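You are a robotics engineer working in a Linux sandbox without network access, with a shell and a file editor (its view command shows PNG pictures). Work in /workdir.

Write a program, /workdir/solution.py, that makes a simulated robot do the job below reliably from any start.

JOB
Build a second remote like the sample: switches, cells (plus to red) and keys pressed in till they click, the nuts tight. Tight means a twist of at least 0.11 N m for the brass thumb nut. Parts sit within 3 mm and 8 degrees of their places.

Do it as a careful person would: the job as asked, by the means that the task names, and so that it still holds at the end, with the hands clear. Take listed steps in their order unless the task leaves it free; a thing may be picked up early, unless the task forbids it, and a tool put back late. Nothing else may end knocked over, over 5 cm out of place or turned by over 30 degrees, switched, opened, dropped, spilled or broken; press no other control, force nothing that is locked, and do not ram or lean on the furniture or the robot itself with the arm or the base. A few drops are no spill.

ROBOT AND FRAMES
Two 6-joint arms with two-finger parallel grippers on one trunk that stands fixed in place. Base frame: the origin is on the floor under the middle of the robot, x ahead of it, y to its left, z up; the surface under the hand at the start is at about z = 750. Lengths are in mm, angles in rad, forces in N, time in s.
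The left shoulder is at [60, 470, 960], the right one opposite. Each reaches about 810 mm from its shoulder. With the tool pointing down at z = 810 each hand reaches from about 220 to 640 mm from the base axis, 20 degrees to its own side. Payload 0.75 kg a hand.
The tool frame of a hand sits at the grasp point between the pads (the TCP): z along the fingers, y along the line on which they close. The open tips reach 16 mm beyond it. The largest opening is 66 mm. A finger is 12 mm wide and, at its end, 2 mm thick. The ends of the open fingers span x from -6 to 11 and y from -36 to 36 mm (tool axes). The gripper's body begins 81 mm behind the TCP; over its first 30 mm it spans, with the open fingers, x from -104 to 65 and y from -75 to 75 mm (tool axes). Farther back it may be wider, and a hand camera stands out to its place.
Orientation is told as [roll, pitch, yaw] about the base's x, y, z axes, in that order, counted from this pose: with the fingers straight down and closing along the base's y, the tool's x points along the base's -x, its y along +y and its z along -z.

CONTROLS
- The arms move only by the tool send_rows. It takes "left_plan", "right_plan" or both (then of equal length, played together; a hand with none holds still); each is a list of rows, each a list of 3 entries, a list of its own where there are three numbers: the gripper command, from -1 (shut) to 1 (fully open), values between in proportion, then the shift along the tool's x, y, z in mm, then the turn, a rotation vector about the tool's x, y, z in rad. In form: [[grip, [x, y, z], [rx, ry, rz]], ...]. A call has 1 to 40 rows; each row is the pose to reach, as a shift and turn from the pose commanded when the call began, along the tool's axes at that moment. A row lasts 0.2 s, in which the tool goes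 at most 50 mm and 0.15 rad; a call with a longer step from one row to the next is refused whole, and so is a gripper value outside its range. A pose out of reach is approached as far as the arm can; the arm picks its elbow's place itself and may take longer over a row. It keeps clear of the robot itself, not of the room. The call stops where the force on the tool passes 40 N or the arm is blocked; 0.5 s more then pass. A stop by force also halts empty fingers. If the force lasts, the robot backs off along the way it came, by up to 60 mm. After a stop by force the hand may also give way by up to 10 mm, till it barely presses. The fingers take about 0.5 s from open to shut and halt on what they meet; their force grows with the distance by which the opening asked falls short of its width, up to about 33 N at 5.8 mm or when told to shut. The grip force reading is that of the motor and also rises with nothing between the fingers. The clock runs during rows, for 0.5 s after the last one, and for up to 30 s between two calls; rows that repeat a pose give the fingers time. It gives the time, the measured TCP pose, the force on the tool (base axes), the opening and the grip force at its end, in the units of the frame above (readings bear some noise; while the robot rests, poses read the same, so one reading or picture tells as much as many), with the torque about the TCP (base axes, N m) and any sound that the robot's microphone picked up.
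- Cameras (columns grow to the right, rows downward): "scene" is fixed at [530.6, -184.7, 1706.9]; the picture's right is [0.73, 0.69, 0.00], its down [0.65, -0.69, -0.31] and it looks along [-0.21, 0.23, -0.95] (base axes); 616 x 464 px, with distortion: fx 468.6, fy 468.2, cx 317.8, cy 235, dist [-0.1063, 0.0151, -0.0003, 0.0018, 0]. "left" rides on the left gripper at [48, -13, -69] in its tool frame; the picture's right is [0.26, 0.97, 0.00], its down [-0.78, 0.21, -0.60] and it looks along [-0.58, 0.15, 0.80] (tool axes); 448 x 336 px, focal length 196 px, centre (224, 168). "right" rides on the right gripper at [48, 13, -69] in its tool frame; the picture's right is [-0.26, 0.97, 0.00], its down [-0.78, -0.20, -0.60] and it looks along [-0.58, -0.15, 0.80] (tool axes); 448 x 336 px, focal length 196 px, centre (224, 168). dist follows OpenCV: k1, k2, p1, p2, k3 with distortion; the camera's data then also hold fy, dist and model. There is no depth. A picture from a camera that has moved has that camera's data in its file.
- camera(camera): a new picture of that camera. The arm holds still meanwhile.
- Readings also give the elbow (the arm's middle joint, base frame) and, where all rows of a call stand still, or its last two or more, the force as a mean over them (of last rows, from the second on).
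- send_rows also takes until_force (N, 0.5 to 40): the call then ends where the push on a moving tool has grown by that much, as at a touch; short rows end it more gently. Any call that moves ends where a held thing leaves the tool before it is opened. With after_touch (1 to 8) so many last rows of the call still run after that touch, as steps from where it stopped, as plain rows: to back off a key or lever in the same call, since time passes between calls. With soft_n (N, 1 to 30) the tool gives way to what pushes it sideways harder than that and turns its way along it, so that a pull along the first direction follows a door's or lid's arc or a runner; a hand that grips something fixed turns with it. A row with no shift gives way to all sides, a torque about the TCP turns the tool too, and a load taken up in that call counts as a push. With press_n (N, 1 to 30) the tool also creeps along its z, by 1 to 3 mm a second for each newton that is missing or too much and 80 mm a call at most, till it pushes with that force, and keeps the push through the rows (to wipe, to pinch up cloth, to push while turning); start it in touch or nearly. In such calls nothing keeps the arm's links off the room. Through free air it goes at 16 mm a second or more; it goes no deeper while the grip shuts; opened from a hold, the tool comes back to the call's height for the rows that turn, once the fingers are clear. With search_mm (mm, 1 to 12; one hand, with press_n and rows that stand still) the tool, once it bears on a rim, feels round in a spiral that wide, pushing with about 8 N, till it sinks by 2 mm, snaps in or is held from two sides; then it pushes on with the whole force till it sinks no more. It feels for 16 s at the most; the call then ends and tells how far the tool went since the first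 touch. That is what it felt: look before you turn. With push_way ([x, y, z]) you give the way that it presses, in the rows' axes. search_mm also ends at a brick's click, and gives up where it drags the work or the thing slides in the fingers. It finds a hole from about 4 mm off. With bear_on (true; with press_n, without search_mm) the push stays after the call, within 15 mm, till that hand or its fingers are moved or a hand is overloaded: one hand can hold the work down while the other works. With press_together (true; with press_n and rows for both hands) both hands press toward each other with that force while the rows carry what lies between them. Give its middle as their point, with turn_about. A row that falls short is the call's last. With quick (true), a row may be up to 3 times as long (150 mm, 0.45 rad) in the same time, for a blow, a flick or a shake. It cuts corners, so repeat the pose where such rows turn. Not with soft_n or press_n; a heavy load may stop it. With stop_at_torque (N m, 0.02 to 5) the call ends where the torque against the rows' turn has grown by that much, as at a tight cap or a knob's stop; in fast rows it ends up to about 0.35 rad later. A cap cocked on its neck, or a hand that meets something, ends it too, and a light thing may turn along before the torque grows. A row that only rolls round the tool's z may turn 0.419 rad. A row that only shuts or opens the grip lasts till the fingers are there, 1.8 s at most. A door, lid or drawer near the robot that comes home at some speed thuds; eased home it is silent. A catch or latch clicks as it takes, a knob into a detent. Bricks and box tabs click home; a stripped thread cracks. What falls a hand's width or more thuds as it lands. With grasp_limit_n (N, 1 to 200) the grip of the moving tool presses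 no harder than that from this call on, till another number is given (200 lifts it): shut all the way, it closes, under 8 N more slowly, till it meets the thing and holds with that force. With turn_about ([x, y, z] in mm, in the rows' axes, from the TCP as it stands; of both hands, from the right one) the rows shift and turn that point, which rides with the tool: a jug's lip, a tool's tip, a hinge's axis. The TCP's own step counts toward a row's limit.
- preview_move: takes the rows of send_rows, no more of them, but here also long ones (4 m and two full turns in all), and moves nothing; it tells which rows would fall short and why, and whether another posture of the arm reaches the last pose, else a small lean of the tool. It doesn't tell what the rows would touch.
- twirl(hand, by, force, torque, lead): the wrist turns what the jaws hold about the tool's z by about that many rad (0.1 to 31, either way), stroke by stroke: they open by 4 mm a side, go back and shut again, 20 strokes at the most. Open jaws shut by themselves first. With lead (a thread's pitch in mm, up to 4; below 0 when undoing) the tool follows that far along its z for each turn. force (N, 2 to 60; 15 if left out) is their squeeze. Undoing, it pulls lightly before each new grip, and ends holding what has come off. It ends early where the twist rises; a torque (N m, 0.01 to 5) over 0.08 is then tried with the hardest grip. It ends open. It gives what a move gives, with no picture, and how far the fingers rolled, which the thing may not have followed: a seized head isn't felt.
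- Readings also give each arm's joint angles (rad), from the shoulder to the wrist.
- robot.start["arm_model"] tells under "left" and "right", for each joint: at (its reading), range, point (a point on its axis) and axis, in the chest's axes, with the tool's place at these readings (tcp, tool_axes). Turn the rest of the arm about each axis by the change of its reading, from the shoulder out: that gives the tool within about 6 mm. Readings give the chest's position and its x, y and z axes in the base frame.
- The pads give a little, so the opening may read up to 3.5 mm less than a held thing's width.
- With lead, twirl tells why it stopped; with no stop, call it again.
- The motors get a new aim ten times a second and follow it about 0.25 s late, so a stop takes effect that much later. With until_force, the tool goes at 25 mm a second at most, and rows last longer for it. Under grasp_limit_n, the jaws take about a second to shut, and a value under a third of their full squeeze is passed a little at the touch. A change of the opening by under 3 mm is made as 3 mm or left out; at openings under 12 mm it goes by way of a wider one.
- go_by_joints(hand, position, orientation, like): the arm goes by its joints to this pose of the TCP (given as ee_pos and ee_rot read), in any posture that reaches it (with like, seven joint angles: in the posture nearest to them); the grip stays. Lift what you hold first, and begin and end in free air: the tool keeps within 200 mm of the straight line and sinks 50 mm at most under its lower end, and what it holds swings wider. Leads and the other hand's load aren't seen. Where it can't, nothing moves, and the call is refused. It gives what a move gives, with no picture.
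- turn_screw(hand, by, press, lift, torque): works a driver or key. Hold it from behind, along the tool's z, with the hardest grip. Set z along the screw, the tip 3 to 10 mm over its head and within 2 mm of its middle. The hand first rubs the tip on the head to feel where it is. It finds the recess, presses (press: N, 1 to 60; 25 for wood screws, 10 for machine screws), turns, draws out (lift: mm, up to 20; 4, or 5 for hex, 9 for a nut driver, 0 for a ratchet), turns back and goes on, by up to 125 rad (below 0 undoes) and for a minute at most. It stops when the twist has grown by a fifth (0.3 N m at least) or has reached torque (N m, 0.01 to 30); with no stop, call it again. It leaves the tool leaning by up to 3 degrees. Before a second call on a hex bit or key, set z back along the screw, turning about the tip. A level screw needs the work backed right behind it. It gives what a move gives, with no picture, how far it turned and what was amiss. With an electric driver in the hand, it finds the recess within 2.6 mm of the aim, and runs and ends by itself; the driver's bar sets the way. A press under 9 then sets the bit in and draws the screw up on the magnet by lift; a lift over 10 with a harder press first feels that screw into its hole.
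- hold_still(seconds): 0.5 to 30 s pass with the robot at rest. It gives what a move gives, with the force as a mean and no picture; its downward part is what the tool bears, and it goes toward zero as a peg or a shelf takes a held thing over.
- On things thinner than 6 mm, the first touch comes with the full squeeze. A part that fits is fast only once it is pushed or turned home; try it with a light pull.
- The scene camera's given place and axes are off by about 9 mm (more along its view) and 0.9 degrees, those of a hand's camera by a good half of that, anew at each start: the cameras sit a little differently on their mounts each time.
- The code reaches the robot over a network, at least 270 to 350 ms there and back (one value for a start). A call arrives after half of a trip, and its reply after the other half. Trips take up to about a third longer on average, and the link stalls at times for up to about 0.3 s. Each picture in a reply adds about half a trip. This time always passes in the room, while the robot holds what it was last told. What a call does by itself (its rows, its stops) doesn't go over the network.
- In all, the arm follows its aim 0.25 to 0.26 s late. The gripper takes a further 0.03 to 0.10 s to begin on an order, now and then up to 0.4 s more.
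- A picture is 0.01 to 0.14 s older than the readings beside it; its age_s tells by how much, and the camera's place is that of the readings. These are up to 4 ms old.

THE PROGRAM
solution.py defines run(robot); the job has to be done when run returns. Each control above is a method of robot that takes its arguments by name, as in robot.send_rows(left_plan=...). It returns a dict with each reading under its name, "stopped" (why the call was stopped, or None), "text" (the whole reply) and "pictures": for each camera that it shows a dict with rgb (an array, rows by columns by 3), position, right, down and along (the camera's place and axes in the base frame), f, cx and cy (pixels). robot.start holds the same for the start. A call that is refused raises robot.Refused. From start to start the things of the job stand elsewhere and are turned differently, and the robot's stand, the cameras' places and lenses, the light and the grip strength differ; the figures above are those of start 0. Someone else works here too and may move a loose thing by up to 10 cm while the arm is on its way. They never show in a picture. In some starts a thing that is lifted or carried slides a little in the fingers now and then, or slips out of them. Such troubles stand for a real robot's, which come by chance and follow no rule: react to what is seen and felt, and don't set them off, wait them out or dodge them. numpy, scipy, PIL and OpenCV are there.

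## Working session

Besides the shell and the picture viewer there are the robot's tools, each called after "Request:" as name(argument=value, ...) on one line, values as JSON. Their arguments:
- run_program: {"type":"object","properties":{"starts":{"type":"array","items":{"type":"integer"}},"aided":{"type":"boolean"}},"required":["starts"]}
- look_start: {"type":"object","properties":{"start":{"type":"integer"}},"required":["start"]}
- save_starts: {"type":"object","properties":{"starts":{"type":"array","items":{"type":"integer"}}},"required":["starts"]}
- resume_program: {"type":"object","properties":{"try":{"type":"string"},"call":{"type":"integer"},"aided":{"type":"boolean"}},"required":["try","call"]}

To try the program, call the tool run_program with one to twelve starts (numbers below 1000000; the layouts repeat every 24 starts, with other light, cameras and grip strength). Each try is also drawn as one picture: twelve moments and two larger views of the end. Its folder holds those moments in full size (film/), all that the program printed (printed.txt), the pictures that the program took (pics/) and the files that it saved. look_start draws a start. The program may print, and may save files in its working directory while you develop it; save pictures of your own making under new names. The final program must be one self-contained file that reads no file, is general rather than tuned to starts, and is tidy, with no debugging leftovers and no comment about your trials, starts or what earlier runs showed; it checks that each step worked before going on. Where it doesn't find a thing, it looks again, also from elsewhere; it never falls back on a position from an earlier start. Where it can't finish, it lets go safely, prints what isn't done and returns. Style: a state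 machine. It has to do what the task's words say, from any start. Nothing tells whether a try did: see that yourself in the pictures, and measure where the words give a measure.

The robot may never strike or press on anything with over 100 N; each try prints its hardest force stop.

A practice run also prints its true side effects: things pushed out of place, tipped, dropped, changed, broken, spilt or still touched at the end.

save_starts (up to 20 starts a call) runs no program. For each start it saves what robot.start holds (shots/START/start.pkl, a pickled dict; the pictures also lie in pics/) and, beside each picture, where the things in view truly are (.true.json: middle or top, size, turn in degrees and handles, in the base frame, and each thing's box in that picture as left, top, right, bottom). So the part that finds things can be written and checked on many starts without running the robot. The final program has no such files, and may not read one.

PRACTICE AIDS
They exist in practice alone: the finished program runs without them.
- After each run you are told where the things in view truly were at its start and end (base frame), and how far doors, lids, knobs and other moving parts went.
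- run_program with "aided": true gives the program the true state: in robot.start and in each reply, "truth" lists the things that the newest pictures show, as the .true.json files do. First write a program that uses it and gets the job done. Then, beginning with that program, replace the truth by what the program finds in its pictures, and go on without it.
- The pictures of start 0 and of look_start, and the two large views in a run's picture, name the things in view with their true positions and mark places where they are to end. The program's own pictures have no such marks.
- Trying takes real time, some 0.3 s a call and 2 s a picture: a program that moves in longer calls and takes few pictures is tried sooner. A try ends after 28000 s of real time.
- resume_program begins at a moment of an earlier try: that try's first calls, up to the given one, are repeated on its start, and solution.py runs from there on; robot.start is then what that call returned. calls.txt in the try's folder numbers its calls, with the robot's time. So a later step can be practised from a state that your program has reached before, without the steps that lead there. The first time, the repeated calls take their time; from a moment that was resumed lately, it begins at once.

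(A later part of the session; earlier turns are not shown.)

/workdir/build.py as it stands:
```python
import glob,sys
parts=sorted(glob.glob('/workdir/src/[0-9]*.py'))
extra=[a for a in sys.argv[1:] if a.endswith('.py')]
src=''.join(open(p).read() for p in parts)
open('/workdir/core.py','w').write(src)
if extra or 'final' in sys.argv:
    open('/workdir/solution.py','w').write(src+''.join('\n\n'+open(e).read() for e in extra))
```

View /workdir/tmp/a.png

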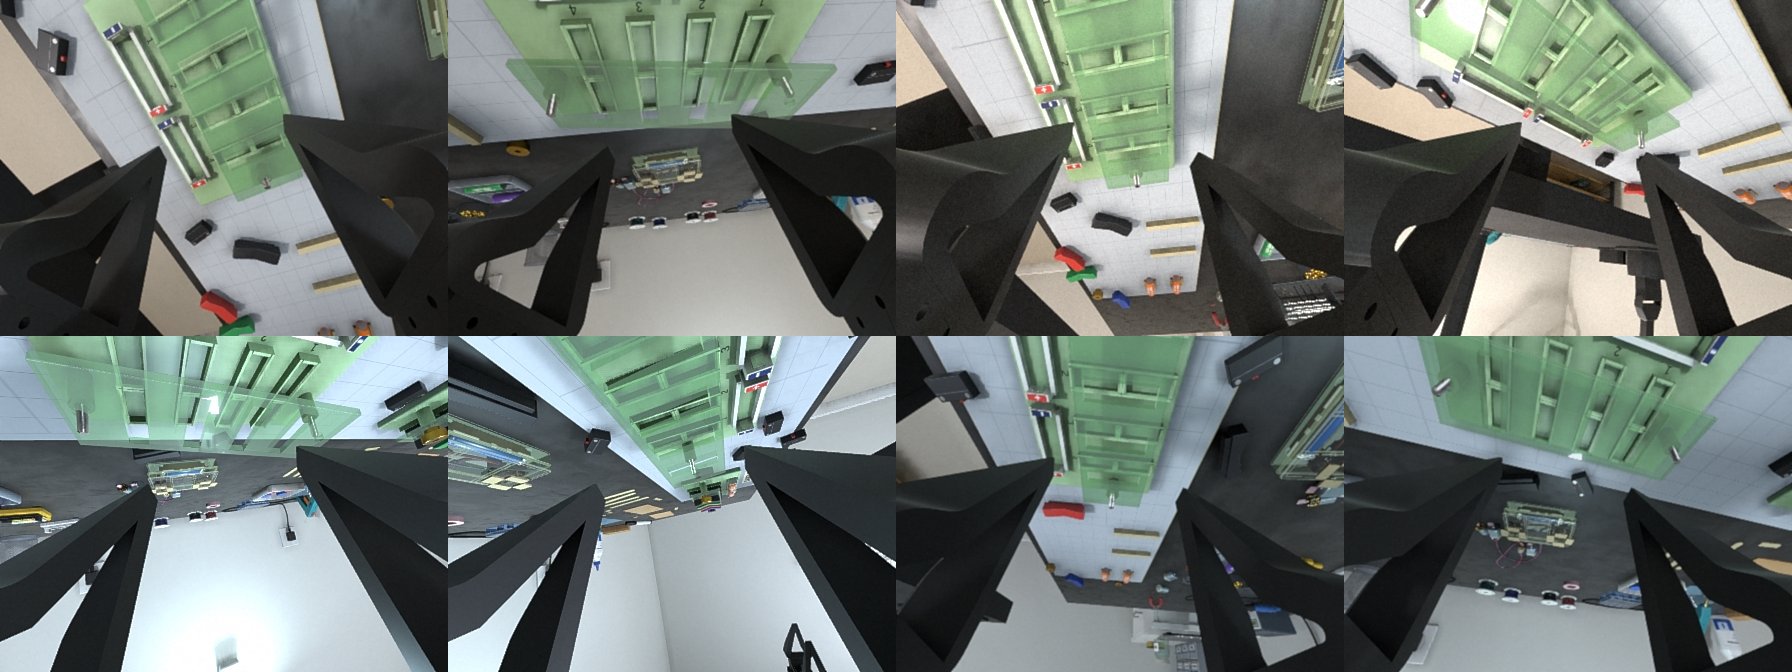

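```bash
cd /workdir && python3 build.py final && python3 -c "
import solution, ast
print(solution.run)
src=open('solution.py').read()
print(len(src.splitlines()), max(len(l) for l in src.splitlines()))
" && grep -n -i -E "open\(|truth|pickle|debug|trial|start [0-9]" solution.py; python3 -m pyflakes solution.py 2>&1 | head; tail -5 solution.py; rm -rf tmp/src_039; cp -r src tmp/src_039; cp solution.py tmp/final_039.py
```

```text
<function run at 0x7f056bb7a0c0>
2483 120
python3.13: No module named pyflakes
            print("The remote is built; its nuts held " + " and ".join(f"{twist:.2f} N m" for twist in self.twists))


def run(robot):
    Job(robot).run()
```

Request:
run_program(starts=[2426,2428,2429,2430,2433,2436,2443,2446])

```text
start 2426: the program ran to its end; ended at 2705 s after 1325 calls; force stops 0; side effects: none; picture: runs/039_start2426/film.png
truly, at the start (base frame, mm): clear key plate middle [434.0, -170.0, 770.0], turned -90.0 degrees; key switch middle [505.0, 267.0, 755.0], turned 14.0 degrees; key switch middle [477.0, 165.0, 764.0], turned -25.0 degrees; key switch middle [496.0, -18.0, 759.0], turned 6.0 degrees; key switch middle [290.0, 108.0, 764.0], turned -16.0 degrees; key switch middle [277.0, 340.0, 764.0], turned -165.0 degrees; key switch middle [287.0, 257.0, 764.0], turned -87.0 degrees; key switch middle [416.0, 185.0, 764.0], turned 81.0 degrees; key switch middle [273.0, 179.0, 764.0], turned 144.0 degrees; orange cell middle [439.0, -315.0, 766.0], turned -90.0 degrees; orange cell middle [391.0, -315.0, 766.0], turned -90.0 degrees; brass thumb nut middle [452.0, -366.0, 766.0], turned 81.0 degrees; brass thumb nut middle [369.0, -233.0, 766.0], turned 32.0 degrees; blue rocker key middle [368.0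, -178.0, 768.0], turned 57.0 degrees; red rocker key middle [486.0, 88.0, 766.0], turned -87.0 degrees; green rocker key middle [385.0, -379.0, 765.0], turned -145.0 degrees
truly, at the end (base frame, mm): clear key plate middle [400.0, 52.0, 790.0], turned -90.0 degrees; key switch middle [417.0, 35.0, 778.0], turned 90.0 degrees; key switch middle [417.0, 69.0, 778.0], turned -91.0 degrees; key switch middle [383.0, 2.0, 778.0], turned -90.0 degrees; key switch middle [417.0, 1.0, 778.0], turned -90.0 degrees; key switch middle [383.0, 36.0, 778.0], turned -91.0 degrees; key switch middle [383.0, 70.0, 778.0], turned -90.0 degrees; orange cell middle [345.0, 87.0, 776.0], turned -89.0 degrees; orange cell middle [345.0, 19.0, 777.0], turned -89.0 degrees; brass thumb nut middle [400.0, 129.0, 800.0], turned 93.0 degrees; brass thumb nut middle [400.0, -25.0, 802.0], turned -112.0 degrees; blue rocker key middle [400.0, 103.0, 797.0], turned 90.0 degrees; red rocker key middle [400.0, 69.0, 797.0], turned -90.0 degrees; green rocker key middle [400.0, 35.0, 797.0], turned 90.0 degrees; black rocker key middle [400.0, 1.0, 797.0], turned -90.0 degrees; sample remote middle [386.0, 372.0, 783.0], turned -90.0 degrees
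Setback in inspect: the black switch is not where it was
Setback in poke: the case is not where it was
Setback in poke: the cell does not click in
The remote is built; its nuts held 0.26 N m and 0.19 N m

start 2428: the program ran to its end; ended at 2515 s after 1239 calls; force stops 0; side effects: none; picture: runs/039_start2428/film.png
truly, at the start (base frame, mm): clear key plate middle [484.0, -170.0, 770.0], turned -90.0 degrees; key switch middle [356.0, 160.0, 764.0], turned 173.0 degrees; key switch middle [545.0, 115.0, 755.0], turned 156.0 degrees; key switch middle [406.0, 176.0, 764.0], turned -107.0 degrees; key switch middle [494.0, 212.0, 764.0], turned 76.0 degrees; key switch middle [347.0, -103.0, 764.0], turned -6.0 degrees; key switch middle [342.0, 20.0, 764.0], turned 37.0 degrees; key switch middle [355.0, 279.0, 764.0], turned 26.0 degrees; key switch middle [330.0, 67.0, 764.0], turned -2.0 degrees; orange cell middle [489.0, -315.0, 766.0], turned -90.0 degrees; orange cell middle [441.0, -315.0, 766.0], turned -90.0 degrees; brass thumb nut middle [325.0, -63.0, 766.0], turned 93.0 degrees; brass thumb nut middle [379.0, -186.0, 766.0], turned -177.0 degrees; blue rocker key middle [326.0, -330.0, 768.0], turned 159.0 degrees; red rocker key middle [552.0, 69.0, 758.0], turned 13.0 degrees; green rocker key middle [328.0, -246.0, 768.0], turned 124.0 degrees
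truly, at the end (base frame, mm): clear key plate middle [439.0, 56.0, 790.0], turned -96.0 degrees; key switch middle [419.0, 42.0, 778.0], turned -97.0 degrees; key switch middle [457.0, 72.0, 778.0], turned -96.0 degrees; key switch middle [423.0, 76.0, 778.0], turned 84.0 degrees; key switch middle [453.0, 38.0, 778.0], turned 84.0 degrees; key switch middle [416.0, 8.0, 778.0], turned -96.0 degrees; key switch middle [460.0, 106.0, 778.0], turned -96.0 degrees; key switch middle [450.0, 4.0, 778.0], turned -96.0 degrees; key switch middle [426.0, 110.0, 778.0], turned -96.0 degrees; orange cell middle [387.0, 97.0, 776.0], turned -95.0 degrees; orange cell middle [380.0, 29.0, 776.0], turned -95.0 degrees; brass thumb nut middle [430.0, -20.0, 802.0], turned -73.0 degrees; brass thumb nut middle [446.0, 134.0, 800.0], turned 118.0 degrees; blue rocker key middle [444.0, 107.0, 797.0], turned 84.0 degrees; red rocker key middle [440.0, 73.0, 797.0], turned 84.0 degrees; green rocker key middle [437.0, 39.0, 797.0], turned -96.0 degrees
The remote is built; its nuts held 0.19 N m and 0.22 N m

start 2429: the program ran to its end; ended at 2463 s after 1233 calls; force stops 0; side effects: none; picture: runs/039_start2429/film.png
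truly, at the start (base frame, mm): clear key plate middle [434.0, -120.0, 770.0], turned -90.0 degrees; key switch middle [420.0, 288.0, 764.0], turned 9.0 degrees; key switch middle [477.0, 195.0, 764.0], turned 9.0 degrees; key switch middle [274.0, 339.0, 764.0], turned 95.0 degrees; key switch middle [268.0, 63.0, 764.0], turned -179.0 degrees; key switch middle [309.0, -24.0, 764.0], turned 107.0 degrees; key switch middle [273.0, 228.0, 764.0], turned 152.0 degrees; key switch middle [354.0, 275.0, 764.0], turned 168.0 degrees; key switch middle [284.0, 178.0, 764.0], turned 134.0 degrees; orange cell middle [439.0, -265.0, 766.0], turned -90.0 degrees; orange cell middle [391.0, -265.0, 766.0], turned -90.0 degrees; brass thumb nut middle [491.0, -65.0, 757.0], turned 39.0 degrees; brass thumb nut middle [288.0, -276.0, 766.0], turned 151.0 degrees; blue rocker key middle [329.0, -306.0, 768.0], turned -163.0 degrees; red rocker key middle [279.0, -138.0, 768.0], turned -154.0 degrees; green rocker key middle [282.0, -188.0, 768.0], turned -80.0 degrees
truly, at the end (base frame, mm): clear key plate middle [398.0, 119.0, 790.0], turned -97.0 degrees; key switch middle [379.0, 105.0, 778.0], turned -96.0 degrees; key switch middle [416.0, 135.0, 778.0], turned -97.0 degrees; key switch middle [375.0, 71.0, 778.0], turned -96.0 degrees; key switch middle [420.0, 169.0, 778.0], turned -97.0 degrees; key switch middle [413.0, 101.0, 778.0], turned -97.0 degrees; key switch middle [383.0, 139.0, 778.0], turned -97.0 degrees; key switch middle [409.0, 67.0, 778.0], turned 83.0 degrees; orange cell middle [347.0, 160.0, 776.0], turned -95.0 degrees; orange cell middle [339.0, 92.0, 776.0], turned -95.0 degrees; brass thumb nut middle [389.0, 43.0, 800.0], turned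 86.0 degrees; brass thumb nut middle [406.0, 196.0, 800.0], turned 93.0 degrees; blue rocker key middle [403.0, 170.0, 797.0], turned 83.0 degrees; red rocker key middle [400.0, 136.0, 797.0], turned -97.0 degrees; green rocker key middle [396.0, 102.0, 797.0], turned -97.0 degrees; black rocker key middle [392.0, 69.0, 797.0], turned 84.0 degrees
The remote is built; its nuts held 0.21 N m and 0.20 N m

start 2430: the program ran to its end; ended at 3085 s after 1453 calls; force stops 0; side effects: none; picture: runs/039_start2430/film.png
truly, at the start (base frame, mm): clear key plate middle [384.0, -120.0, 770.0], turned -90.0 degrees; key switch middle [439.0, 208.0, 758.0], turned -2.0 degrees; key switch middle [452.0, 67.0, 755.0], turned -176.0 degrees; key switch middle [444.0, 257.0, 755.0], turned -164.0 degrees; key switch middle [241.0, 51.0, 764.0], turned -49.0 degrees; key switch middle [243.0, 390.0, 764.0], turned 46.0 degrees; key switch middle [443.0, 125.0, 755.0], turned 160.0 degrees; key switch middle [245.0, 334.0, 764.0], turned 176.0 degrees; key switch middle [238.0, 296.0, 764.0], turned 107.0 degrees; orange cell middle [389.0, -265.0, 766.0], turned -90.0 degrees; orange cell middle [341.0, -265.0, 766.0], turned -90.0 degrees; brass thumb nut middle [208.0, -50.0, 760.0], turned -91.0 degrees; brass thumb nut middle [284.0, -60.0, 766.0], turned 171.0 degrees; blue rocker key middle [272.0, -97.0, 768.0], turned -79.0 degrees; red rocker key middle [277.0, 278.0, 768.0], turned -175.0 degrees; green rocker key middle [454.0, -63.0, 758.0], turned 0.0 degrees
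truly, at the end (base frame, mm): clear key plate middle [348.0, 100.0, 790.0], turned -91.0 degrees; key switch middle [365.0, 82.0, 778.0], turned -90.0 degrees; key switch middle [331.0, 151.0, 778.0], turned 90.0 degrees; key switch middle [331.0, 117.0, 778.0], turned -91.0 degrees; key switch middle [331.0, 83.0, 778.0], turned -90.0 degrees; key switch middle [365.0, 116.0, 778.0], turned -90.0 degrees; key switch middle [365.0, 48.0, 778.0], turned -90.0 degrees; key switch middle [331.0, 49.0, 778.0], turned 90.0 degrees; orange cell middle [293.0, 134.0, 776.0], turned -89.0 degrees; orange cell middle [293.0, 66.0, 776.0], turned -89.0 degrees; brass thumb nut middle [348.0, 177.0, 800.0], turned -140.0 degrees; brass thumb nut middle [348.0, 23.0, 800.0], turned -171.0 degrees; blue rocker key middle [349.0, 151.0, 797.0], turned -90.0 degrees; red rocker key middle [348.0, 117.0, 797.0], turned -91.0 degrees; green rocker key middle [348.0, 83.0, 797.0], turned -90.0 degrees; black rocker key middle [348.0, 49.0, 797.0], turned 90.0 degrees
Setback in put_down: the left arm was stopped in row 22 (left hand): the held thing left the tool; the commanded pose is now the measured one
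Setback in make_room: no hand can take and fit the black switch
The remote is built; its nuts held 0.22 N m and 0.22 N m

start 2433: the program ran to its end; ended at 2787 s after 1367 calls; force stops 0; side effects: none; picture: runs/039_start2433/film.png
truly, at the start (base frame, mm): clear key plate middle [384.0, -120.0, 770.0], turned -90.0 degrees; key switch middle [433.0, 209.0, 763.0], turned 0.0 degrees; key switch middle [241.0, 40.0, 764.0], turned 21.0 degrees; key switch middle [373.0, -13.0, 764.0], turned 83.0 degrees; key switch middle [228.0, 93.0, 764.0], turned -158.0 degrees; key switch middle [228.0, 279.0, 764.0], turned 6.0 degrees; key switch middle [229.0, 168.0, 764.0], turned 129.0 degrees; key switch middle [368.0, 256.0, 764.0], turned -2.0 degrees; key switch middle [424.0, 156.0, 764.0], turned -15.0 degrees; orange cell middle [389.0, -265.0, 766.0], turned -90.0 degrees; orange cell middle [341.0, -265.0, 766.0], turned -90.0 degrees; brass thumb nut middle [280.0, -295.0, 766.0], turned -111.0 degrees; brass thumb nut middle [325.0, -180.0, 766.0], turned 109.0 degrees; blue rocker key middle [442.0, 27.0, 764.0], turned -82.0 degrees; red rocker key middle [245.0, -64.0, 768.0], turned -114.0 degrees; green rocker key middle [242.0, -188.0, 768.0], turned -177.0 degrees
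truly, at the end (base frame, mm): clear key plate middle [346.0, 117.0, 790.0], turned -97.0 degrees; key switch middle [357.0, 65.0, 778.0], turned -97.0 degrees; key switch middle [336.0, 170.0, 778.0], turned 83.0 degrees; key switch middle [332.0, 137.0, 778.0], turned -97.0 degrees; key switch middle [370.0, 166.0, 778.0], turned 83.0 degrees; key switch middle [323.0, 69.0, 778.0], turned 83.0 degrees; key switch middle [361.0, 99.0, 778.0], turned 83.0 degrees; key switch middle [328.0, 103.0, 778.0], turned 83.0 degrees; key switch middle [366.0, 132.0, 778.0], turned 83.0 degrees; orange cell middle [296.0, 158.0, 776.0], turned -96.0 degrees; orange cell middle [288.0, 91.0, 777.0], turned -95.0 degrees; brass thumb nut middle [356.0, 194.0, 800.0], turned -149.0 degrees; brass thumb nut middle [337.0, 41.0, 800.0], turned 144.0 degrees; blue rocker key middle [352.0, 168.0, 797.0], turned 84.0 degrees; red rocker key middle [348.0, 134.0, 797.0], turned -97.0 degrees; green rocker key middle [344.0, 100.0, 797.0], turned 83.0 degrees
The remote is built; its nuts held 0.20 N m and 0.20 N m

start 2436: the program ran to its end; ended at 2762 s after 1371 calls; force stops 0; side effects: none; picture: runs/039_start2436/film.png
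truly, at the start (base frame, mm): clear key plate middle [484.0, -120.0, 770.0], turned -90.0 degrees; key switch middle [516.0, 74.0, 764.0], turned -62.0 degrees; key switch middle [319.0, 144.0, 764.0], turned 176.0 degrees; key switch middle [454.0, 231.0, 764.0], turned -34.0 degrees; key switch middle [325.0, 307.0, 764.0], turned -171.0 degrees; key switch middle [522.0, 175.0, 764.0], turned -11.0 degrees; key switch middle [416.0, 284.0, 764.0], turned 141.0 degrees; key switch middle [325.0, 196.0, 764.0], turned 169.0 degrees; key switch middle [523.0, 359.0, 764.0], turned -17.0 degrees; orange cell middle [489.0, -265.0, 766.0], turned -90.0 degrees; orange cell middle [441.0, -265.0, 766.0], turned -90.0 degrees; brass thumb nut middle [478.0, -333.0, 760.0], turned -179.0 degrees; brass thumb nut middle [358.0, -314.0, 766.0], turned -37.0 degrees; blue rocker key middle [386.0, -132.0, 768.0], turned -90.0 degrees; red rocker key middle [323.0, 30.0, 768.0], turned 5.0 degrees; green rocker key middle [411.0, -170.0, 768.0], turned 85.0 degrees
truly, at the end (base frame, mm): clear key plate middle [446.0, 116.0, 790.0], turned -96.0 degrees; key switch middle [467.0, 164.0, 778.0], turned -95.0 degrees; key switch middle [464.0, 131.0, 778.0], turned -97.0 degrees; key switch middle [430.0, 134.0, 778.0], turned -95.0 degrees; key switch middle [424.0, 66.0, 778.0], turned -96.0 degrees; key switch middle [433.0, 168.0, 778.0], turned -95.0 degrees; key switch middle [427.0, 100.0, 778.0], turned 85.0 degrees; key switch middle [461.0, 97.0, 778.0], turned 85.0 degrees; key switch middle [457.0, 63.0, 778.0], turned -96.0 degrees; orange cell middle [394.0, 154.0, 776.0], turned -94.0 degrees; orange cell middle [387.0, 87.0, 776.0], turned -94.0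 degrees; brass thumb nut middle [453.0, 192.0, 800.0], turned -93.0 degrees; brass thumb nut middle [438.0, 39.0, 800.0], turned 122.0 degrees; blue rocker key middle [451.0, 166.0, 797.0], turned -96.0 degrees; red rocker key middle [447.0, 132.0, 797.0], turned 84.0 degrees; green rocker key middle [444.0, 99.0, 797.0], turned 85.0 degrees
The remote is built; its nuts held 0.21 N m and 0.22 N m

start 2443: the program ran to its end; ended at 2618 s after 1237 calls; force stops 0; side effects: none; picture: runs/039_start2443/film.png
truly, at the start (base frame, mm): clear key plate middle [434.0, -170.0, 770.0], turned -90.0 degrees; key switch middle [288.0, -61.0, 764.0], turned -169.0 degrees; key switch middle [487.0, 277.0, 761.0], turned 0.0 degrees; key switch middle [294.0, 95.0, 764.0], turned -141.0 degrees; key switch middle [450.0, 168.0, 764.0], turned 51.0 degrees; key switch middle [278.0, 191.0, 764.0], turned 52.0 degrees; key switch middle [346.0, 176.0, 764.0], turned 9.0 degrees; key switch middle [287.0, 7.0, 764.0], turned -105.0 degrees; key switch middle [273.0, 330.0, 764.0], turned 175.0 degrees; orange cell middle [439.0, -315.0, 766.0], turned -90.0 degrees; orange cell middle [391.0, -315.0, 766.0], turned -90.0 degrees; brass thumb nut middle [262.0, -375.0, 760.0], turned -46.0 degrees; brass thumb nut middle [375.0, -382.0, 757.0], turned 178.0 degrees; blue rocker key middle [373.0, -196.0, 768.0], turned 1.0 degrees; red rocker key middle [275.0, -285.0, 768.0], turned -36.0 degrees; green rocker key middle [271.0, -175.0, 768.0], turned 16.0 degrees
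truly, at the end (base frame, mm): clear key plate middle [397.0, 63.0, 790.0], turned -96.0 degrees; key switch middle [375.0, 14.0, 778.0], turned -96.0 degrees; key switch middle [412.0, 44.0, 778.0], turned 84.0 degrees; key switch middle [381.0, 81.0, 778.0], turned -97.0 degrees; key switch middle [378.0, 48.0, 778.0], turned 84.0 degrees; key switch middle [385.0, 115.0, 778.0], turned 84.0 degrees; key switch middle [415.0, 78.0, 778.0], turned 84.0 degrees; key switch middle [408.0, 10.0, 778.0], turned 84.0 degrees; orange cell middle [345.0, 102.0, 776.0], turned -94.0 degrees; orange cell middle [338.0, 34.0, 776.0], turned -94.0 degrees; brass thumb nut middle [389.0, -14.0, 800.0], turned -29.0 degrees; brass thumb nut middle [404.0, 139.0, 800.0], turned -104.0 degrees; blue rocker key middle [402.0, 114.0, 797.0], turned 84.0 degrees; red rocker key middle [398.0, 80.0, 797.0], turned -96.0 degrees; green rocker key middle [395.0, 46.0, 797.0], turned 84.0 degrees; black rocker key middle [392.0, 13.0, 797.0], turned -96.0 degrees
The remote is built; its nuts held 0.22 N m and 0.21 N m

start 2446: the program ran to its end; ended at 2800 s after 1383 calls; force stops 0; side effects: none; picture: runs/039_start2446/film.png
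truly, at the start (base frame, mm): clear key plate middle [484.0, -170.0, 770.0], turned -90.0 degrees; key switch middle [350.0, 145.0, 764.0], turned -121.0 degrees; key switch middle [333.0, -23.0, 764.0], turned 82.0 degrees; key switch middle [327.0, 100.0, 764.0], turned 134.0 degrees; key switch middle [555.0, 206.0, 755.0], turned 176.0 degrees; key switch middle [454.0, 219.0, 764.0], turned 87.0 degrees; key switch middle [331.0, 52.0, 764.0], turned -172.0 degrees; key switch middle [303.0, 250.0, 759.0], turned 177.0 degrees; key switch middle [522.0, 277.0, 764.0], turned -22.0 degrees; orange cell middle [489.0, -315.0, 766.0], turned -90.0 degrees; orange cell middle [441.0, -315.0, 766.0], turned -90.0 degrees; brass thumb nut middle [526.0, -389.0, 760.0], turned 10.0 degrees; brass thumb nut middle [483.0, -382.0, 757.0], turned 47.0 degrees; blue rocker key middle [322.0, -248.0, 768.0], turned 37.0 degrees; red rocker key middle [372.0, -280.0, 768.0], turned -171.0 degrees; green rocker key middle [391.0, -215.0, 768.0], turned 152.0 degrees
truly, at the end (base frame, mm): clear key plate middle [446.0, 38.0, 790.0], turned -97.0 degrees; key switch middle [427.0, 23.0, 778.0], turned -97.0 degrees; key switch middle [465.0, 53.0, 778.0], turned 83.0 degrees; key switch middle [431.0, 57.0, 778.0], turned -97.0 degrees; key switch middle [423.0, -11.0, 778.0], turned -98.0 degrees; key switch middle [461.0, 19.0, 778.0], turned 83.0 degrees; key switch middle [469.0, 86.0, 778.0], turned -97.0 degrees; key switch middle [435.0, 90.0, 778.0], turned -97.0 degrees; key switch middle [457.0, -15.0, 778.0], turned 84.0 degrees; orange cell middle [395.0, 78.0, 776.0], turned -97.0 degrees; orange cell middle [387.0, 10.0, 776.0], turned -95.0 degrees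; brass thumb nut middle [455.0, 114.0, 800.0], turned 34.0 degrees; brass thumb nut middle [437.0, -39.0, 800.0], turned 102.0 degrees; blue rocker key middle [452.0, 88.0, 797.0], turned -97.0 degrees; red rocker key middle [448.0, 54.0, 797.0], turned -97.0 degrees; green rocker key middle [444.0, 21.0, 797.0], turned -97.0 degrees
Setback in put_down: the right arm was stopped in row 9 (right hand): the held thing left the tool; the commanded pose is now the measured one
Setback in insert: the nut does not go in
The remote is built; its nuts held 0.20 N m and 0.20 N m
```

```bash
cd /workdir; ls runs/039_start2426 runs/039_start2426/film; wc -l runs/039_start2426/calls.txt; tail -150 runs/039_start2428/calls.txt | cut -c1-200 | head -30; cat tmp/fp.py; cat exp/drive.py; cat exp/spy.py
```

```text
runs/039_start2426:
calls.txt
film
film.png
pics
printed.txt
solution.py

runs/039_start2426/film:
00_0s.png
01_55s.png
02_120s.png
03_259s.png
04_417s.png
05_653s.png
06_941s.png
07_1160s.png
08_1431s.png
09_1852s.png
10_2283s.png
11_2705s.png
1325 runs/039_start2426/calls.txt
1090 2278.6 s camera
1091 2280.4 s send_rows
1092 2282.2 s send_rows
1093 2283.8 s send_rows
1094 2285.0 s send_rows
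1095 2287.7 s send_rows
1096 2290.3 s send_rows
1097 2293.1 s send_rows
1098 2295.7 s send_rows
1099 2297.9 s send_rows
1100 2299.0 s send_rows
1101 2300.4 s send_rows
1102 2302.2 s send_rows
1103 2306.1 s send_rows
1104 2306.4 s camera
1105 2308.3 s send_rows
1106 2309.9 s send_rows
1107 2312.1 s send_rows
1108 2313.7 s send_rows
1109 2314.9 s send_rows
1110 2317.5 s send_rows
1111 2320.2 s send_rows
1112 2322.8 s send_rows
1113 2325.5 s send_rows
1114 2327.5 s send_rows
1115 2328.5 s send_rows
1116 2329.7 s send_rows
1117 2331.6 s send_rows
1118 2335.2 s send_rows
1119 2335.6 s camera
import glob,cv2,numpy as np,sys
d='/workdir/runs/'+sys.argv[1]; a,b=int(sys.argv[2]),int(sys.argv[3]); cols=int(sys.argv[4]) if len(sys.argv)>4 else 4
num=lambda f:int(f.split('/')[-1].split('_')[0])
fs=[f for f in sorted(glob.glob(d+'/pics/*.png'),key=num) if a<=num(f)<=b]
ims=[]
for f in fs:
    im=cv2.resize(cv2.imread(f),(448,336)); cv2.putText(im,f.split('/')[-1][:-4],(4,20),0,.6,(0,255,255),2); ims.append(im)
while len(ims)%cols: ims.append(ims[0]*0)
cv2.imwrite('/workdir/tmp/a.png',np.vstack([np.hstack(ims[i:i+cols]) for i in range(0,len(ims),cols)]))
import pickle, traceback, time, io, copy
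np.set_printoptions(precision=2, suppress=True, linewidth=200)
class Spy:
    """Logs every call."""
    def __init__(s, robot):
        s._r = robot; s.start = robot.start; s.Refused = robot.Refused; s.log = [('start', {}, robot.start)]; s.n = 0
    def __getattr__(s, name):
        f = getattr(s._r, name)
        def g(**kw):
            r = f(**kw); s.n += 1; q = dict(r)
            if q.get('pictures'): q['pictures'] = {k: dict(p, rgb=cv2.imencode('.png', p['rgb'], [cv2.IMWRITE_PNG_COMPRESSION, 1])[1]) for k, p in q['pictures'].items()}
            s.log.append((name, kw, q)); return r
        return g
    def note(s, tag, data): s.log.append(('note', tag, data))
CONST = {'SWITCH': SWITCH, 'KEY': KEY, 'NUT': NUT, 'CELL': CELL, 'PLATE': PLATE}
def freeze(job):
    class P(pickle.Pickler):
        def persistent_id(s, o):
            if isinstance(o, Spy): return 'robot'
            if isinstance(o, Shape): return o.name.upper()
            if isinstance(o, type) and o.__name__ in globals() and o.__module__ == Job.__module__: return 'class ' + o.__name__
    views, job.views = job.views, []
    f = io.BytesIO(); P(f).dump(job); job.views = views; return f.getvalue()
def thaw(data, robot, names=None):
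    names = names or globals()
    class U(pickle.Unpickler):
        def persistent_load(s, k): return robot if k == 'robot' else names[k.split()[-1]]
    return U(io.BytesIO(data)).load()
def watch(robot):
    place = Hand.place
    def logged(h, shot, case=None, *a):
        before = h.calibration.tool(shot[1]); cb = case and case.pose
        v = place(h, shot, case, *a); job = robot.job; p = job.part
        idx = max(i for i, e in enumerate(robot.log) if e[0] == 'camera' and h.name in e[2]['pictures'] and np.allclose(e[2]['pictures'][h.name]['position'], shot[0]['position']))
        robot.note('look', dict(tag=robot.state, hand=h.name, idx=idx, opening=shot[2], pose=v.pose, mount=h.mount, case=case and case.pose, cb=cb, marks=(v.board_marks, v.case_marks), step=step_between(before, h.calibration.tool(shot[1])), part=p and (p.shape.name, p.layer, p.pose), held=job.held, n=robot.n))
        return v
    Hand.place = logged
_print = print
def run(robot):
    spy = Spy(robot); watch(spy)
    def say(*a, **k):
        if str(a[0]).startswith('Setback'): spy.note('setback', a[0][11:]); a = (f'[{spy.n}]', a[0][11:150])
        _print(*a, **k)
    globals()['print'] = say
    try:
        if RESUME:
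            name, call = RESUME
            if callable(name): name = name(robot)
            st = [c for c in pickle.load(open(f'/workdir/runs/{name}/states.pkl', 'rb')) if c[0] <= call][-1]
            assert st[0] == call, st[:2]
            job = thaw(st[2], spy); state = getattr(job, st[1]); spy.n = call
        else:
            job = Job(spy); state = job.set_up
        spy.job = job; states = []
        state = globals().get('patch', lambda j, s: s)(job, state)
        while state:
            spy.state = state.__name__
            states.append((spy.n, state.__name__, freeze(job))); spy.note('state', (spy.n, state.__name__))
            if STOP(job, state.__name__, len(states)): break
            state = job.step(state)
    except Exception: print(traceback.format_exc()[-1200:])
    finally:
        pickle.dump(spy.log, open('log.pkl', 'wb')); pickle.dump(states, open('states.pkl', 'wb'))
RESUME = None
def STOP(job, state, n): return job.setbacks > 5
import pickle, traceback, time
np.set_printoptions(precision=2, suppress=True, linewidth=200)
class Spy:
    """Logs every call."""
    def __init__(s, robot):
        s._r = robot; s.start = robot.start; s.Refused = robot.Refused; s.log = [('start', {}, robot.start)]; s.n = 0
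    def __getattr__(s, name):
        f = getattr(s._r, name)
        def g(**kw):
            r = f(**kw); s.n += 1
            s.log.append((name, kw, r)); return r
        return g
    def note(s, tag, data): s.log.append(('note', tag, data))
    def dump(s): pickle.dump(s.log, open('log.pkl', 'wb'))
def run(robot):
    spy = Spy(robot)
    try: main(spy)
    except Exception: print(traceback.format_exc()[-1500:])
    finally: spy.dump()
def restore(robot, run, tag='state', k=-1):
    """Rebuilds the hands from the log of the try that is resumed."""
    L = pickle.load(open('/workdir/runs/' + run + '/log.pkl', 'rb'))
    st = [d for kk, t, d in L if kk == 'note' and t == tag][k]
    first = robot.start
    robot.start = L[0][2]; robot.log[0] = L[0]
    hands = []
    for name, mount, cal, command in st:
        h = Hand(robot, name, cal['state'][:4]); h.mount = mount; h.calibration.__dict__.update(cal); h.command = command
        h.take_in(first); h.grip = h.opening
        hands.append(h)
    return hands, L
def keep(robot, hands):
    import copy
    robot.note('state', [(h.name, h.mount, copy.deepcopy(h.calibration.__dict__), h.command) for h in hands])
def tip_at(p, axes): return frame(np.array(p, float) - axes @ TIP, axes)
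```

View /workdir/runs/039_start2428/film.png

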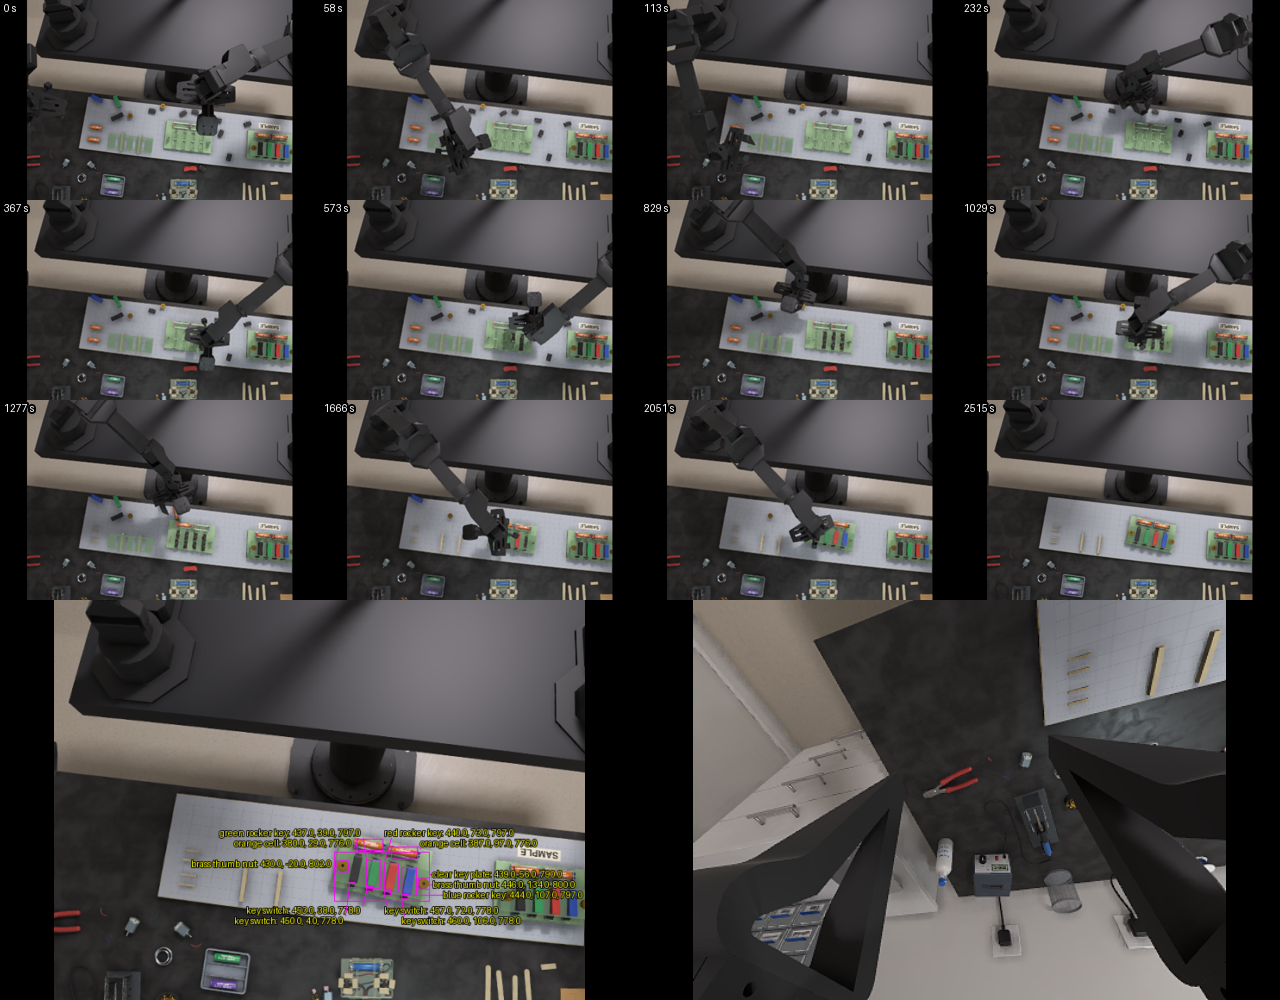

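```bash
cd /workdir && for r in 2428 2426 2429; do echo == $r; python3 - <<E
L=[l.split() for l in open('runs/039_start$r/calls.txt')]
cams=[(int(l[0]),float(l[1])) for l in L if l[3]=='camera']
import glob
n=len(cams)
print(n,[(i+1,c[0],c[0]-cams[i-1][0]) for i,c in enumerate(cams) if c[1]>cams[-1][1]-750])
E
done; ls runs/039_start2428/pics | tail -6; sed -n 1,256p src/20_arm.py
```

```text
== 2428
216 [(187, 767, 8), (188, 769, 2), (189, 779, 10), (190, 788, 9), (191, 791, 3), (192, 793, 2), (193, 795, 2), (194, 802, 7), (195, 804, 2), (196, 812, 8), (197, 826, 14), (198, 886, 60), (199, 948, 62), (200, 1027, 79), (201, 1029, 2), (202, 1031, 2), (203, 1040, 9), (204, 1047, 7), (205, 1049, 2), (206, 1052, 3), (207, 1062, 10), (208, 1064, 2), (209, 1075, 11), (210, 1090, 15), (211, 1104, 14), (212, 1119, 15), (213, 1134, 15), (214, 1148, 14), (215, 1177, 29), (216, 1238, 61)]
== 2426
253 [(222, 876, 7), (223, 878, 2), (224, 889, 11), (225, 891, 2), (226, 893, 2), (227, 901, 8), (228, 903, 2), (229, 914, 11), (230, 926, 12), (231, 942, 16), (232, 957, 15), (233, 1021, 64), (234, 1084, 63), (235, 1099, 15), (236, 1101, 2), (237, 1103, 2), (238, 1110, 7), (239, 1118, 8), (240, 1120, 2), (241, 1123, 3), (242, 1129, 6), (243, 1131, 2), (244, 1141, 10), (245, 1158, 17), (246, 1172, 14), (247, 1187, 15), (248, 1202, 15), (249, 1217, 15), (250, 1255, 38), (251, 1313, 58), (252, 1315, 2), (253, 1324, 9)]
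== 2429
213 [(190, 760, 11), (191, 776, 16), (192, 791, 15), (193, 805, 14), (194, 821, 16), (195, 873, 52), (196, 935, 62), (197, 990, 55), (198, 992, 2), (199, 994, 2), (200, 1000, 6), (201, 1007, 7), (202, 1009, 2), (203, 1012, 3), (204, 1019, 7), (205, 1021, 2), (206, 1030, 9), (207, 1046, 16), (208, 1061, 15), (209, 1075, 14), (210, 1091, 16), (211, 1115, 24), (212, 1174, 59), (213, 1232, 58)]
876_right.json
876_right.png
890_right.json
890_right.png
951_right.json
951_right.png


# ---------------------------------------------------------------------------- the arms

POINT_DOWN = np.diag([-1., 1., -1.])
JOINT_LOW = np.array([-1.6, -1.2, .45, -2.0, .35, -2.9])
JOINT_HIGH = np.array([2.0, 1.17, 2.9, 2.0, 2.1, 2.9])
UPPER_ARM, FOREARM, HAND = np.array([59.55, 0, 300]), 300., 200.
TIP = np.array([4.8, 0, 16])                    # middle of the finger tips, in the tool frame
WIDEST = 66.
STIFFNESS = np.array([43, 265, 227, 100, 100, 30]) * 1000.     # of the joints, in N mm per rad


def shoulder(side):
    return np.array([60., 470. * side, 960.])


def chain(side, joints):
    """The joints' points and axes and the tool's pose, in the base frame."""
    turns = spin(np.array([-side * Z, Y, Y, -side * Z, Y, -side * Z]) * joints[:, None])
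    links = list(itertools.accumulate(turns, np.matmul))
    elbow = shoulder(side) + links[1] @ UPPER_ARM
    wrist = elbow + FOREARM * links[2][:, 2]
    points = np.array([shoulder(side)] * 2 + [elbow] + [wrist] * 3)
    axes = np.array([-side * Z, links[1][:, 1], links[2][:, 1],
                     -side * links[3][:, 2], links[4][:, 1], -side * links[5][:, 2]])
    return points, axes, frame(wrist + HAND * links[5][:, 2], links[5])


def jacobian(side, joints):
    points, axes, tool = chain(side, joints)
    return np.vstack([np.cross(axes, tool[:3, 3] - points).T, axes.T])


def joints_at(side, tool):
    """The joint angles for tool poses in the base frame; a stretched elbow where out of reach."""
    wrist = tool[..., :3, 3] - HAND * tool[..., :3, 2] - shoulder(side)
    upper, crook = np.linalg.norm(UPPER_ARM), np.arctan2(UPPER_ARM[0], UPPER_ARM[2])
    bend = np.arccos(np.clip(((wrist ** 2).sum(-1) - upper ** 2 - FOREARM ** 2) / (2 * upper * FOREARM), -1, 1))
    heading = np.arctan2(wrist[..., 1], wrist[..., 0])
    lean = (np.arctan2(np.hypot(wrist[..., 0], wrist[..., 1]), wrist[..., 2]) - crook
            - np.arctan2(FOREARM * np.sin(bend), upper + FOREARM * np.cos(bend)))
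    rest = spin(-(lean + bend + crook)[..., None] * Y) @ spin(-heading[..., None] * Z) @ tool[..., :3, :3]
    return np.stack([-side * heading, lean, bend + crook,
                     -side * np.arctan2(rest[..., 1, 2], rest[..., 0, 2]),
                     np.arccos(np.clip(rest[..., 2, 2], -1, 1)),
                     -side * np.arctan2(rest[..., 2, 1], -rest[..., 2, 0])], -1)


def friction_band(side, joints):
    """Where each joint rests from its command: the middle and half the width of that band."""
    lever = -jacobian(side, joints)[2] / 500
    middle = np.array([0, 26.2 * lever[1], 6.2, 15.9 * lever[3], 13.5 * lever[4], -1])
    half = np.array([3., 6.5 + 14.5 * lever[1], 7.5, 2., 4., 2.5])
    return middle / 1000, half / 1000


class Calibration:
    """A Kalman filter for where the tool truly is on the board, given the joints as read.

    Its state: the board's place and turn in the base frame (4), each joint's offset, sag and
    gain (18), and a remainder that holds only near the posture of the last picture (6).
    """
    REMAINDER = spread(.7, .003)

    def __init__(self, side, board):
        self.side = side
        self.state = np.r_[board, np.zeros(24)]
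        board_doubt, joint_doubt = [15, 25, 3, .025], np.r_[[.02] * 3, [.05] * 3, [.01] * 6, [.005] * 6]
        self.covariance = np.diag(np.r_[board_doubt, joint_doubt, np.sqrt(np.diag(self.REMAINDER))] ** 2)
        self.posture = np.full(6, 9.)

    @property
    def board(self):
        return frame(self.state[:3], spin(self.state[3] * Z))

    def terms(self, joints):
        points, axes, tool = chain(self.side, joints)
        lever = np.cross(axes, points - tool[:3, 3] + 110 * tool[:3, 2])[:, 2] / 300
        return np.hstack([np.eye(6), np.diag(lever), np.diag(joints - [.7, 0, 1.7, 0, 1.2, 0])])

    def nearness(self, joints):
        return np.exp(-((joints - self.posture) ** 2).sum() / .3)

    def tool(self, joints):
        true_joints = joints + self.terms(joints) @ self.state[4:22]
        pose = inverse(self.board) @ chain(self.side, true_joints)[2]
        return stepped(pose, self.nearness(joints) * self.state[22:])

    def rough_joints(self, tool):
        return joints_at(self.side, self.board @ tool) - self.state[4:10]

    def joints(self, tool):
        aim = joints = self.rough_joints(tool)
        for _ in range(3):
            miss = aim - self.rough_joints(self.tool(joints))
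            joints = joints + (miss + np.pi) % (2 * np.pi) - np.pi
        return joints

    def expect(self, joints):
        """The tool's pose and its covariance, before a picture is taken."""
        near = self.nearness(joints)
        fade = np.r_[np.ones(22), np.full(6, near)]
        self.state *= fade
        self.covariance *= np.outer(fade, fade)
        self.covariance[22:, 22:] += (1 - near ** 2) * self.REMAINDER + spread(.2, .001)
        self.posture = joints
        tool = self.tool(joints)
        to_board = np.kron(np.eye(2), self.board[:3, :3].T)
        self.slopes = np.c_[-to_board[:, :3], -np.r_[np.cross(Z, tool[:3, 3]), Z],
                            to_board @ jacobian(self.side, joints) @ self.terms(joints), np.eye(6)]
        return tool, self.slopes @ self.covariance @ self.slopes.T

    def learn(self, step, covariance):
        """Takes in what the picture made of the expected pose."""
        expected = self.slopes @ self.covariance @ self.slopes.T
        gain = self.covariance @ self.slopes.T @ np.linalg.inv(expected)
        self.state += gain @ step
        self.covariance -= gain @ (expected - covariance) @ gain.T


class Arm:
    """Moves one arm, allowing for the sag and the friction of its joints."""

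    def __init__(self, robot, name):
        self.robot, self.name = robot, name
        self.side = 1 if name == "left" else -1
        self.calibration = None
        self.grip = WIDEST
        self.heard = ""
        self.load = np.zeros((0, 3))            # the corners of the part that it holds, in the tool frame
        self.take_in(robot.start)
        self.reset_command()
        along = unit(np.array([-.577, .153 * self.side, .802]))
        down = unit(np.cross(along, [.258 * self.side, .966, 0]))
        self.mount = frame([47.8, -12.7 * self.side, -69.6], np.c_[np.cross(down, along), down, along])

    def take_in(self, reply):
        self.reply = reply
        self.heard += str(reply.get("heard", ""))
        axes = Rotation.from_euler("xyz", reply[self.name + "_ee_rot"]).as_matrix() @ POINT_DOWN
        self.joints = joints_at(self.side, frame(reply[self.name + "_ee_pos"], axes))
        self.opening, self.squeeze = reply[self.name + "_grip_width"], reply[self.name + "_grasp_force"]
        self.force = np.array(reply.get(self.name + "_mean force", reply[self.name + "_ft_force"]))
        self.twist = -axes[:, 2] @ reply[self.name + "_ft_torque"]      # N m against a turn about the tool's z

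    @property
    def tool(self):
        return self.calibration.tool(self.joints)

    @property
    def clicked(self):
        """Whether the part that it took last has clicked in, and has not been pulled out again."""
        return self.heard.rfind("snap") > self.heard.rfind("pop")

    def send(self, commands, grips=None, **options):
        """Plays joint commands, one a row, with more rows put in where a step is too long."""
        poses, openings = [], []
        for joints, grip in zip(commands, np.broadcast_to(self.grip if grips is None else grips, len(commands))):
            last = poses[-1] if poses else self.command
            step = step_between(last, chain(self.side, joints)[2])
            only_rolls = np.linalg.norm(np.r_[step[:3], np.cross(step[3:], last[:3, 2])]) < 1e-6
            most_turn = .41 if only_rolls else .148
            count = 1 + int(max(np.linalg.norm(step[:3]) / 49, np.linalg.norm(step[3:]) / most_turn))
            poses += [stepped(last, step * (k + 1) / count) for k in range(count)]
            openings += [grip] * count
        for first in range(0, len(poses), 40):
            relative = inverse(self.command) @ np.array(poses[first:first + 40])
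            rows = [[float(2 * grip / WIDEST - 1), pose[:3, 3].tolist(), spin_of(pose[:3, :3]).tolist()]
                    for pose, grip in zip(relative, openings[first:])]
            self.take_in(self.robot.send_rows(**{self.name + "_plan": rows}, **options))
            self.command, self.grip = poses[first + len(rows) - 1], openings[first + len(rows) - 1]
            if self.reply["stopped"]:
                self.reset_command()
                if "now the measured one" in self.reply["stopped"]:
                    self.command = chain(self.side, self.joints)[2]
                raise Setback(f"the {self.name} arm was {self.reply['stopped']}")
            if "out of reach" in self.reply["text"]:
                self.reset_command()

    def reset_command(self, share=1.):
        """Shifts the pose believed to be commanded toward the one that the joints' rest points to."""
        resting = chain(self.side, self.joints - friction_band(self.side, self.joints)[0])[2]
        self.command = resting if share == 1 else stepped(self.command, share * step_between(self.command, resting))
        self.trust = 1 if share == 1 else self.trust + 1

    def follow(self, path, grip=None):
        """Draws the joints along a path through free air."""
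        self.send(self.leading(path), grip)
        self.reset_command(max(1 / (self.trust + .5), .25))

    def leading(self, path):
        """The commands that draw the joints along a path and then leave them at rest there."""
        commands, lead = [], np.zeros(6)
        for before, joints in zip([self.joints] + list(path), path):
            middle, half = friction_band(self.side, joints)
            lead = np.clip(lead + (joints - before) / .0015, -1, 1)
            commands.append(joints - middle + lead * half)
        return commands + [commands[-1]] * 2 + [path[-1] - middle]

    def line(self, start, goal, pace):
        step = step_between(start, goal)
        count = 1 + int(max(np.linalg.norm(step[:3]) / pace, np.linalg.norm(step[3:]) / .1))
        return [self.calibration.joints(stepped(start, step * (k + 1) / count)) for k in range(count)]

    def move(self, goal, pace=10., grip=None):
        """Goes straight to a pose, pace mm a row."""
        self.follow(self.line(self.tool, goal, pace), grip)

    def miss(self, goal):
        """How far the load, or else the finger tips, are along each axis from where they would be at the goal."""
        points = self.load if len(self.load) else [TIP]
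        return np.abs(carry(goal, points) - carry(self.tool, points)).max(0)

    def settle(self, goal, tolerance):
        """Goes to the pose again till it is near enough, asking a little less each time."""
        for attempt in range(6):
            if (self.miss(goal) < np.multiply(tolerance, 1 + .2 * attempt)).all():
                break
            self.move(goal)

    def set_grip(self, opening, rows=1, **options):
        self.send([joints_at(self.side, self.command)] * rows, opening, **options)

    def lower(self, *goals, pace=2.):
        """Goes straight from pose to pose; what is in the way is pressed lightly, as the joints are soft."""
        self.send(self.leading([joints for start, goal in zip((self.tool,) + goals, goals)
                                for joints in self.line(start, goal, pace)])[:-1])

    def tip_slopes(self):
        """The finger tips' step for a turn of each joint."""
        slopes = np.kron(np.eye(2), self.calibration.board[:3, :3].T) @ jacobian(self.side, self.joints)
        slopes[:3] += np.cross(slopes[3:].T, self.tool[:3, :3] @ TIP).T
        return slopes

    def pressing(self, force):
        """The command with which the tips press straight down where they are."""
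        middle, half = friction_band(self.side, self.joints)
        levers = -self.tip_slopes()[2]
        return self.joints - middle + levers * force / STIFFNESS + .7 * half * np.clip(levers * force / 300, -1, 1)

    def press(self, force, aside=(0, 0)):
        self.send([self.pressing(force) + np.linalg.solve(self.tip_slopes(), np.r_[aside, 0, 0, 0, 0])] * 2)

    def relax(self):
        """Takes all push off the joints, and brings the tool back down if it springs up."""
        pressed = self.tool
        self.send([self.pressing(0)])
        if self.tool[2, 3] > pressed[2, 3] + 4:
            self.reset_command()
            self.lower(shifted(pressed, 2 * Z))

    def roll(self, turn, pace):
        """Turns the wrist alone, clockwise as seen from behind, pace rad a row at the most."""
        turns = np.linspace(0, turn, 2 + int(abs(turn) / pace))[1:]
        self.send(joints_at(self.side, self.command) - np.outer(turns, self.side * np.eye(6)[5]))
```

```bash
cd /workdir && ls runs/039_start2428/pics/*.png | sed 's/.*\///' | sort -n | tail -30 | tr '\n' ' '; echo; ls runs/039_start2426/pics/*.png | sed 's/.*\///' | sort -n | tail -30 | tr '\n' ' '; cat runs/039_start2428/pics/951_right.json | head -c 900
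```

```text
830_left.png 832_left.png 842_left.png 851_left.png 854_right.png 856_right.png 858_right.png 865_right.png 867_right.png 876_right.png 890_right.png 951_right.png 1013_right.png 1093_right.png 1095_right.png 1097_right.png 1107_right.png 1114_right.png 1116_right.png 1119_left.png 1129_left.png 1131_left.png 1142_left.png 1158_left.png 1172_left.png 1187_left.png 1202_left.png 1216_left.png 1246_left.png 1307_left.png 
952_right.png 954_right.png 956_right.png 964_right.png 966_right.png 977_right.png 990_right.png 1006_right.png 1021_right.png 1086_right.png 1149_right.png 1165_right.png 1167_right.png 1169_right.png 1176_right.png 1184_right.png 1186_right.png 1189_left.png 1195_left.png 1197_left.png 1208_left.png 1225_left.png 1239_left.png 1254_left.png 1269_left.png 1285_left.png 1323_left.png 1382_left.png 1384_left.png 1393_left.png {"position": [483.6, -13.3, 895.9], "right": [0.2524, -0.9675, -0.0165], "down": [-0.7466, -0.2056, 0.6326], "along": [-0.6154, -0.1474, -0.7743], "f": 195.6, "cx": 224.0, "cy": 168.0, "age_s": 0.027}
```

```bash
cd /workdir && cat > tmp/fz.py <<'E'
import glob,cv2,numpy as np,sys
ims=[]
for spec in sys.argv[1:]:
    r,ns=spec.split(':')
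    for n in ns.split(','):
        f=glob.glob(f'/workdir/runs/{r}/pics/{n}_*.png')[0]
        im=cv2.imread(f)[40:220,130:320]; im=cv2.resize(im,None,fx=2.2,fy=2.2,interpolation=cv2.INTER_CUBIC)
        cv2.putText(im,r[-4:]+' '+f.split('/')[-1][:-4],(4,20),0,.6,(0,255,255),2); ims.append(im)
cols=4
while len(ims)%cols: ims.append(ims[0]*0)
cv2.imwrite('/workdir/tmp/a.png',np.vstack([np.hstack(ims[i:i+cols]) for i in range(0,len(ims),cols)]))
E
python3 tmp/fz.py 039_start2428:876,890,951,1013,1142,1172,1216,1246 039_start2426:990,1021,1086,1149
```

```text
(no output)
```

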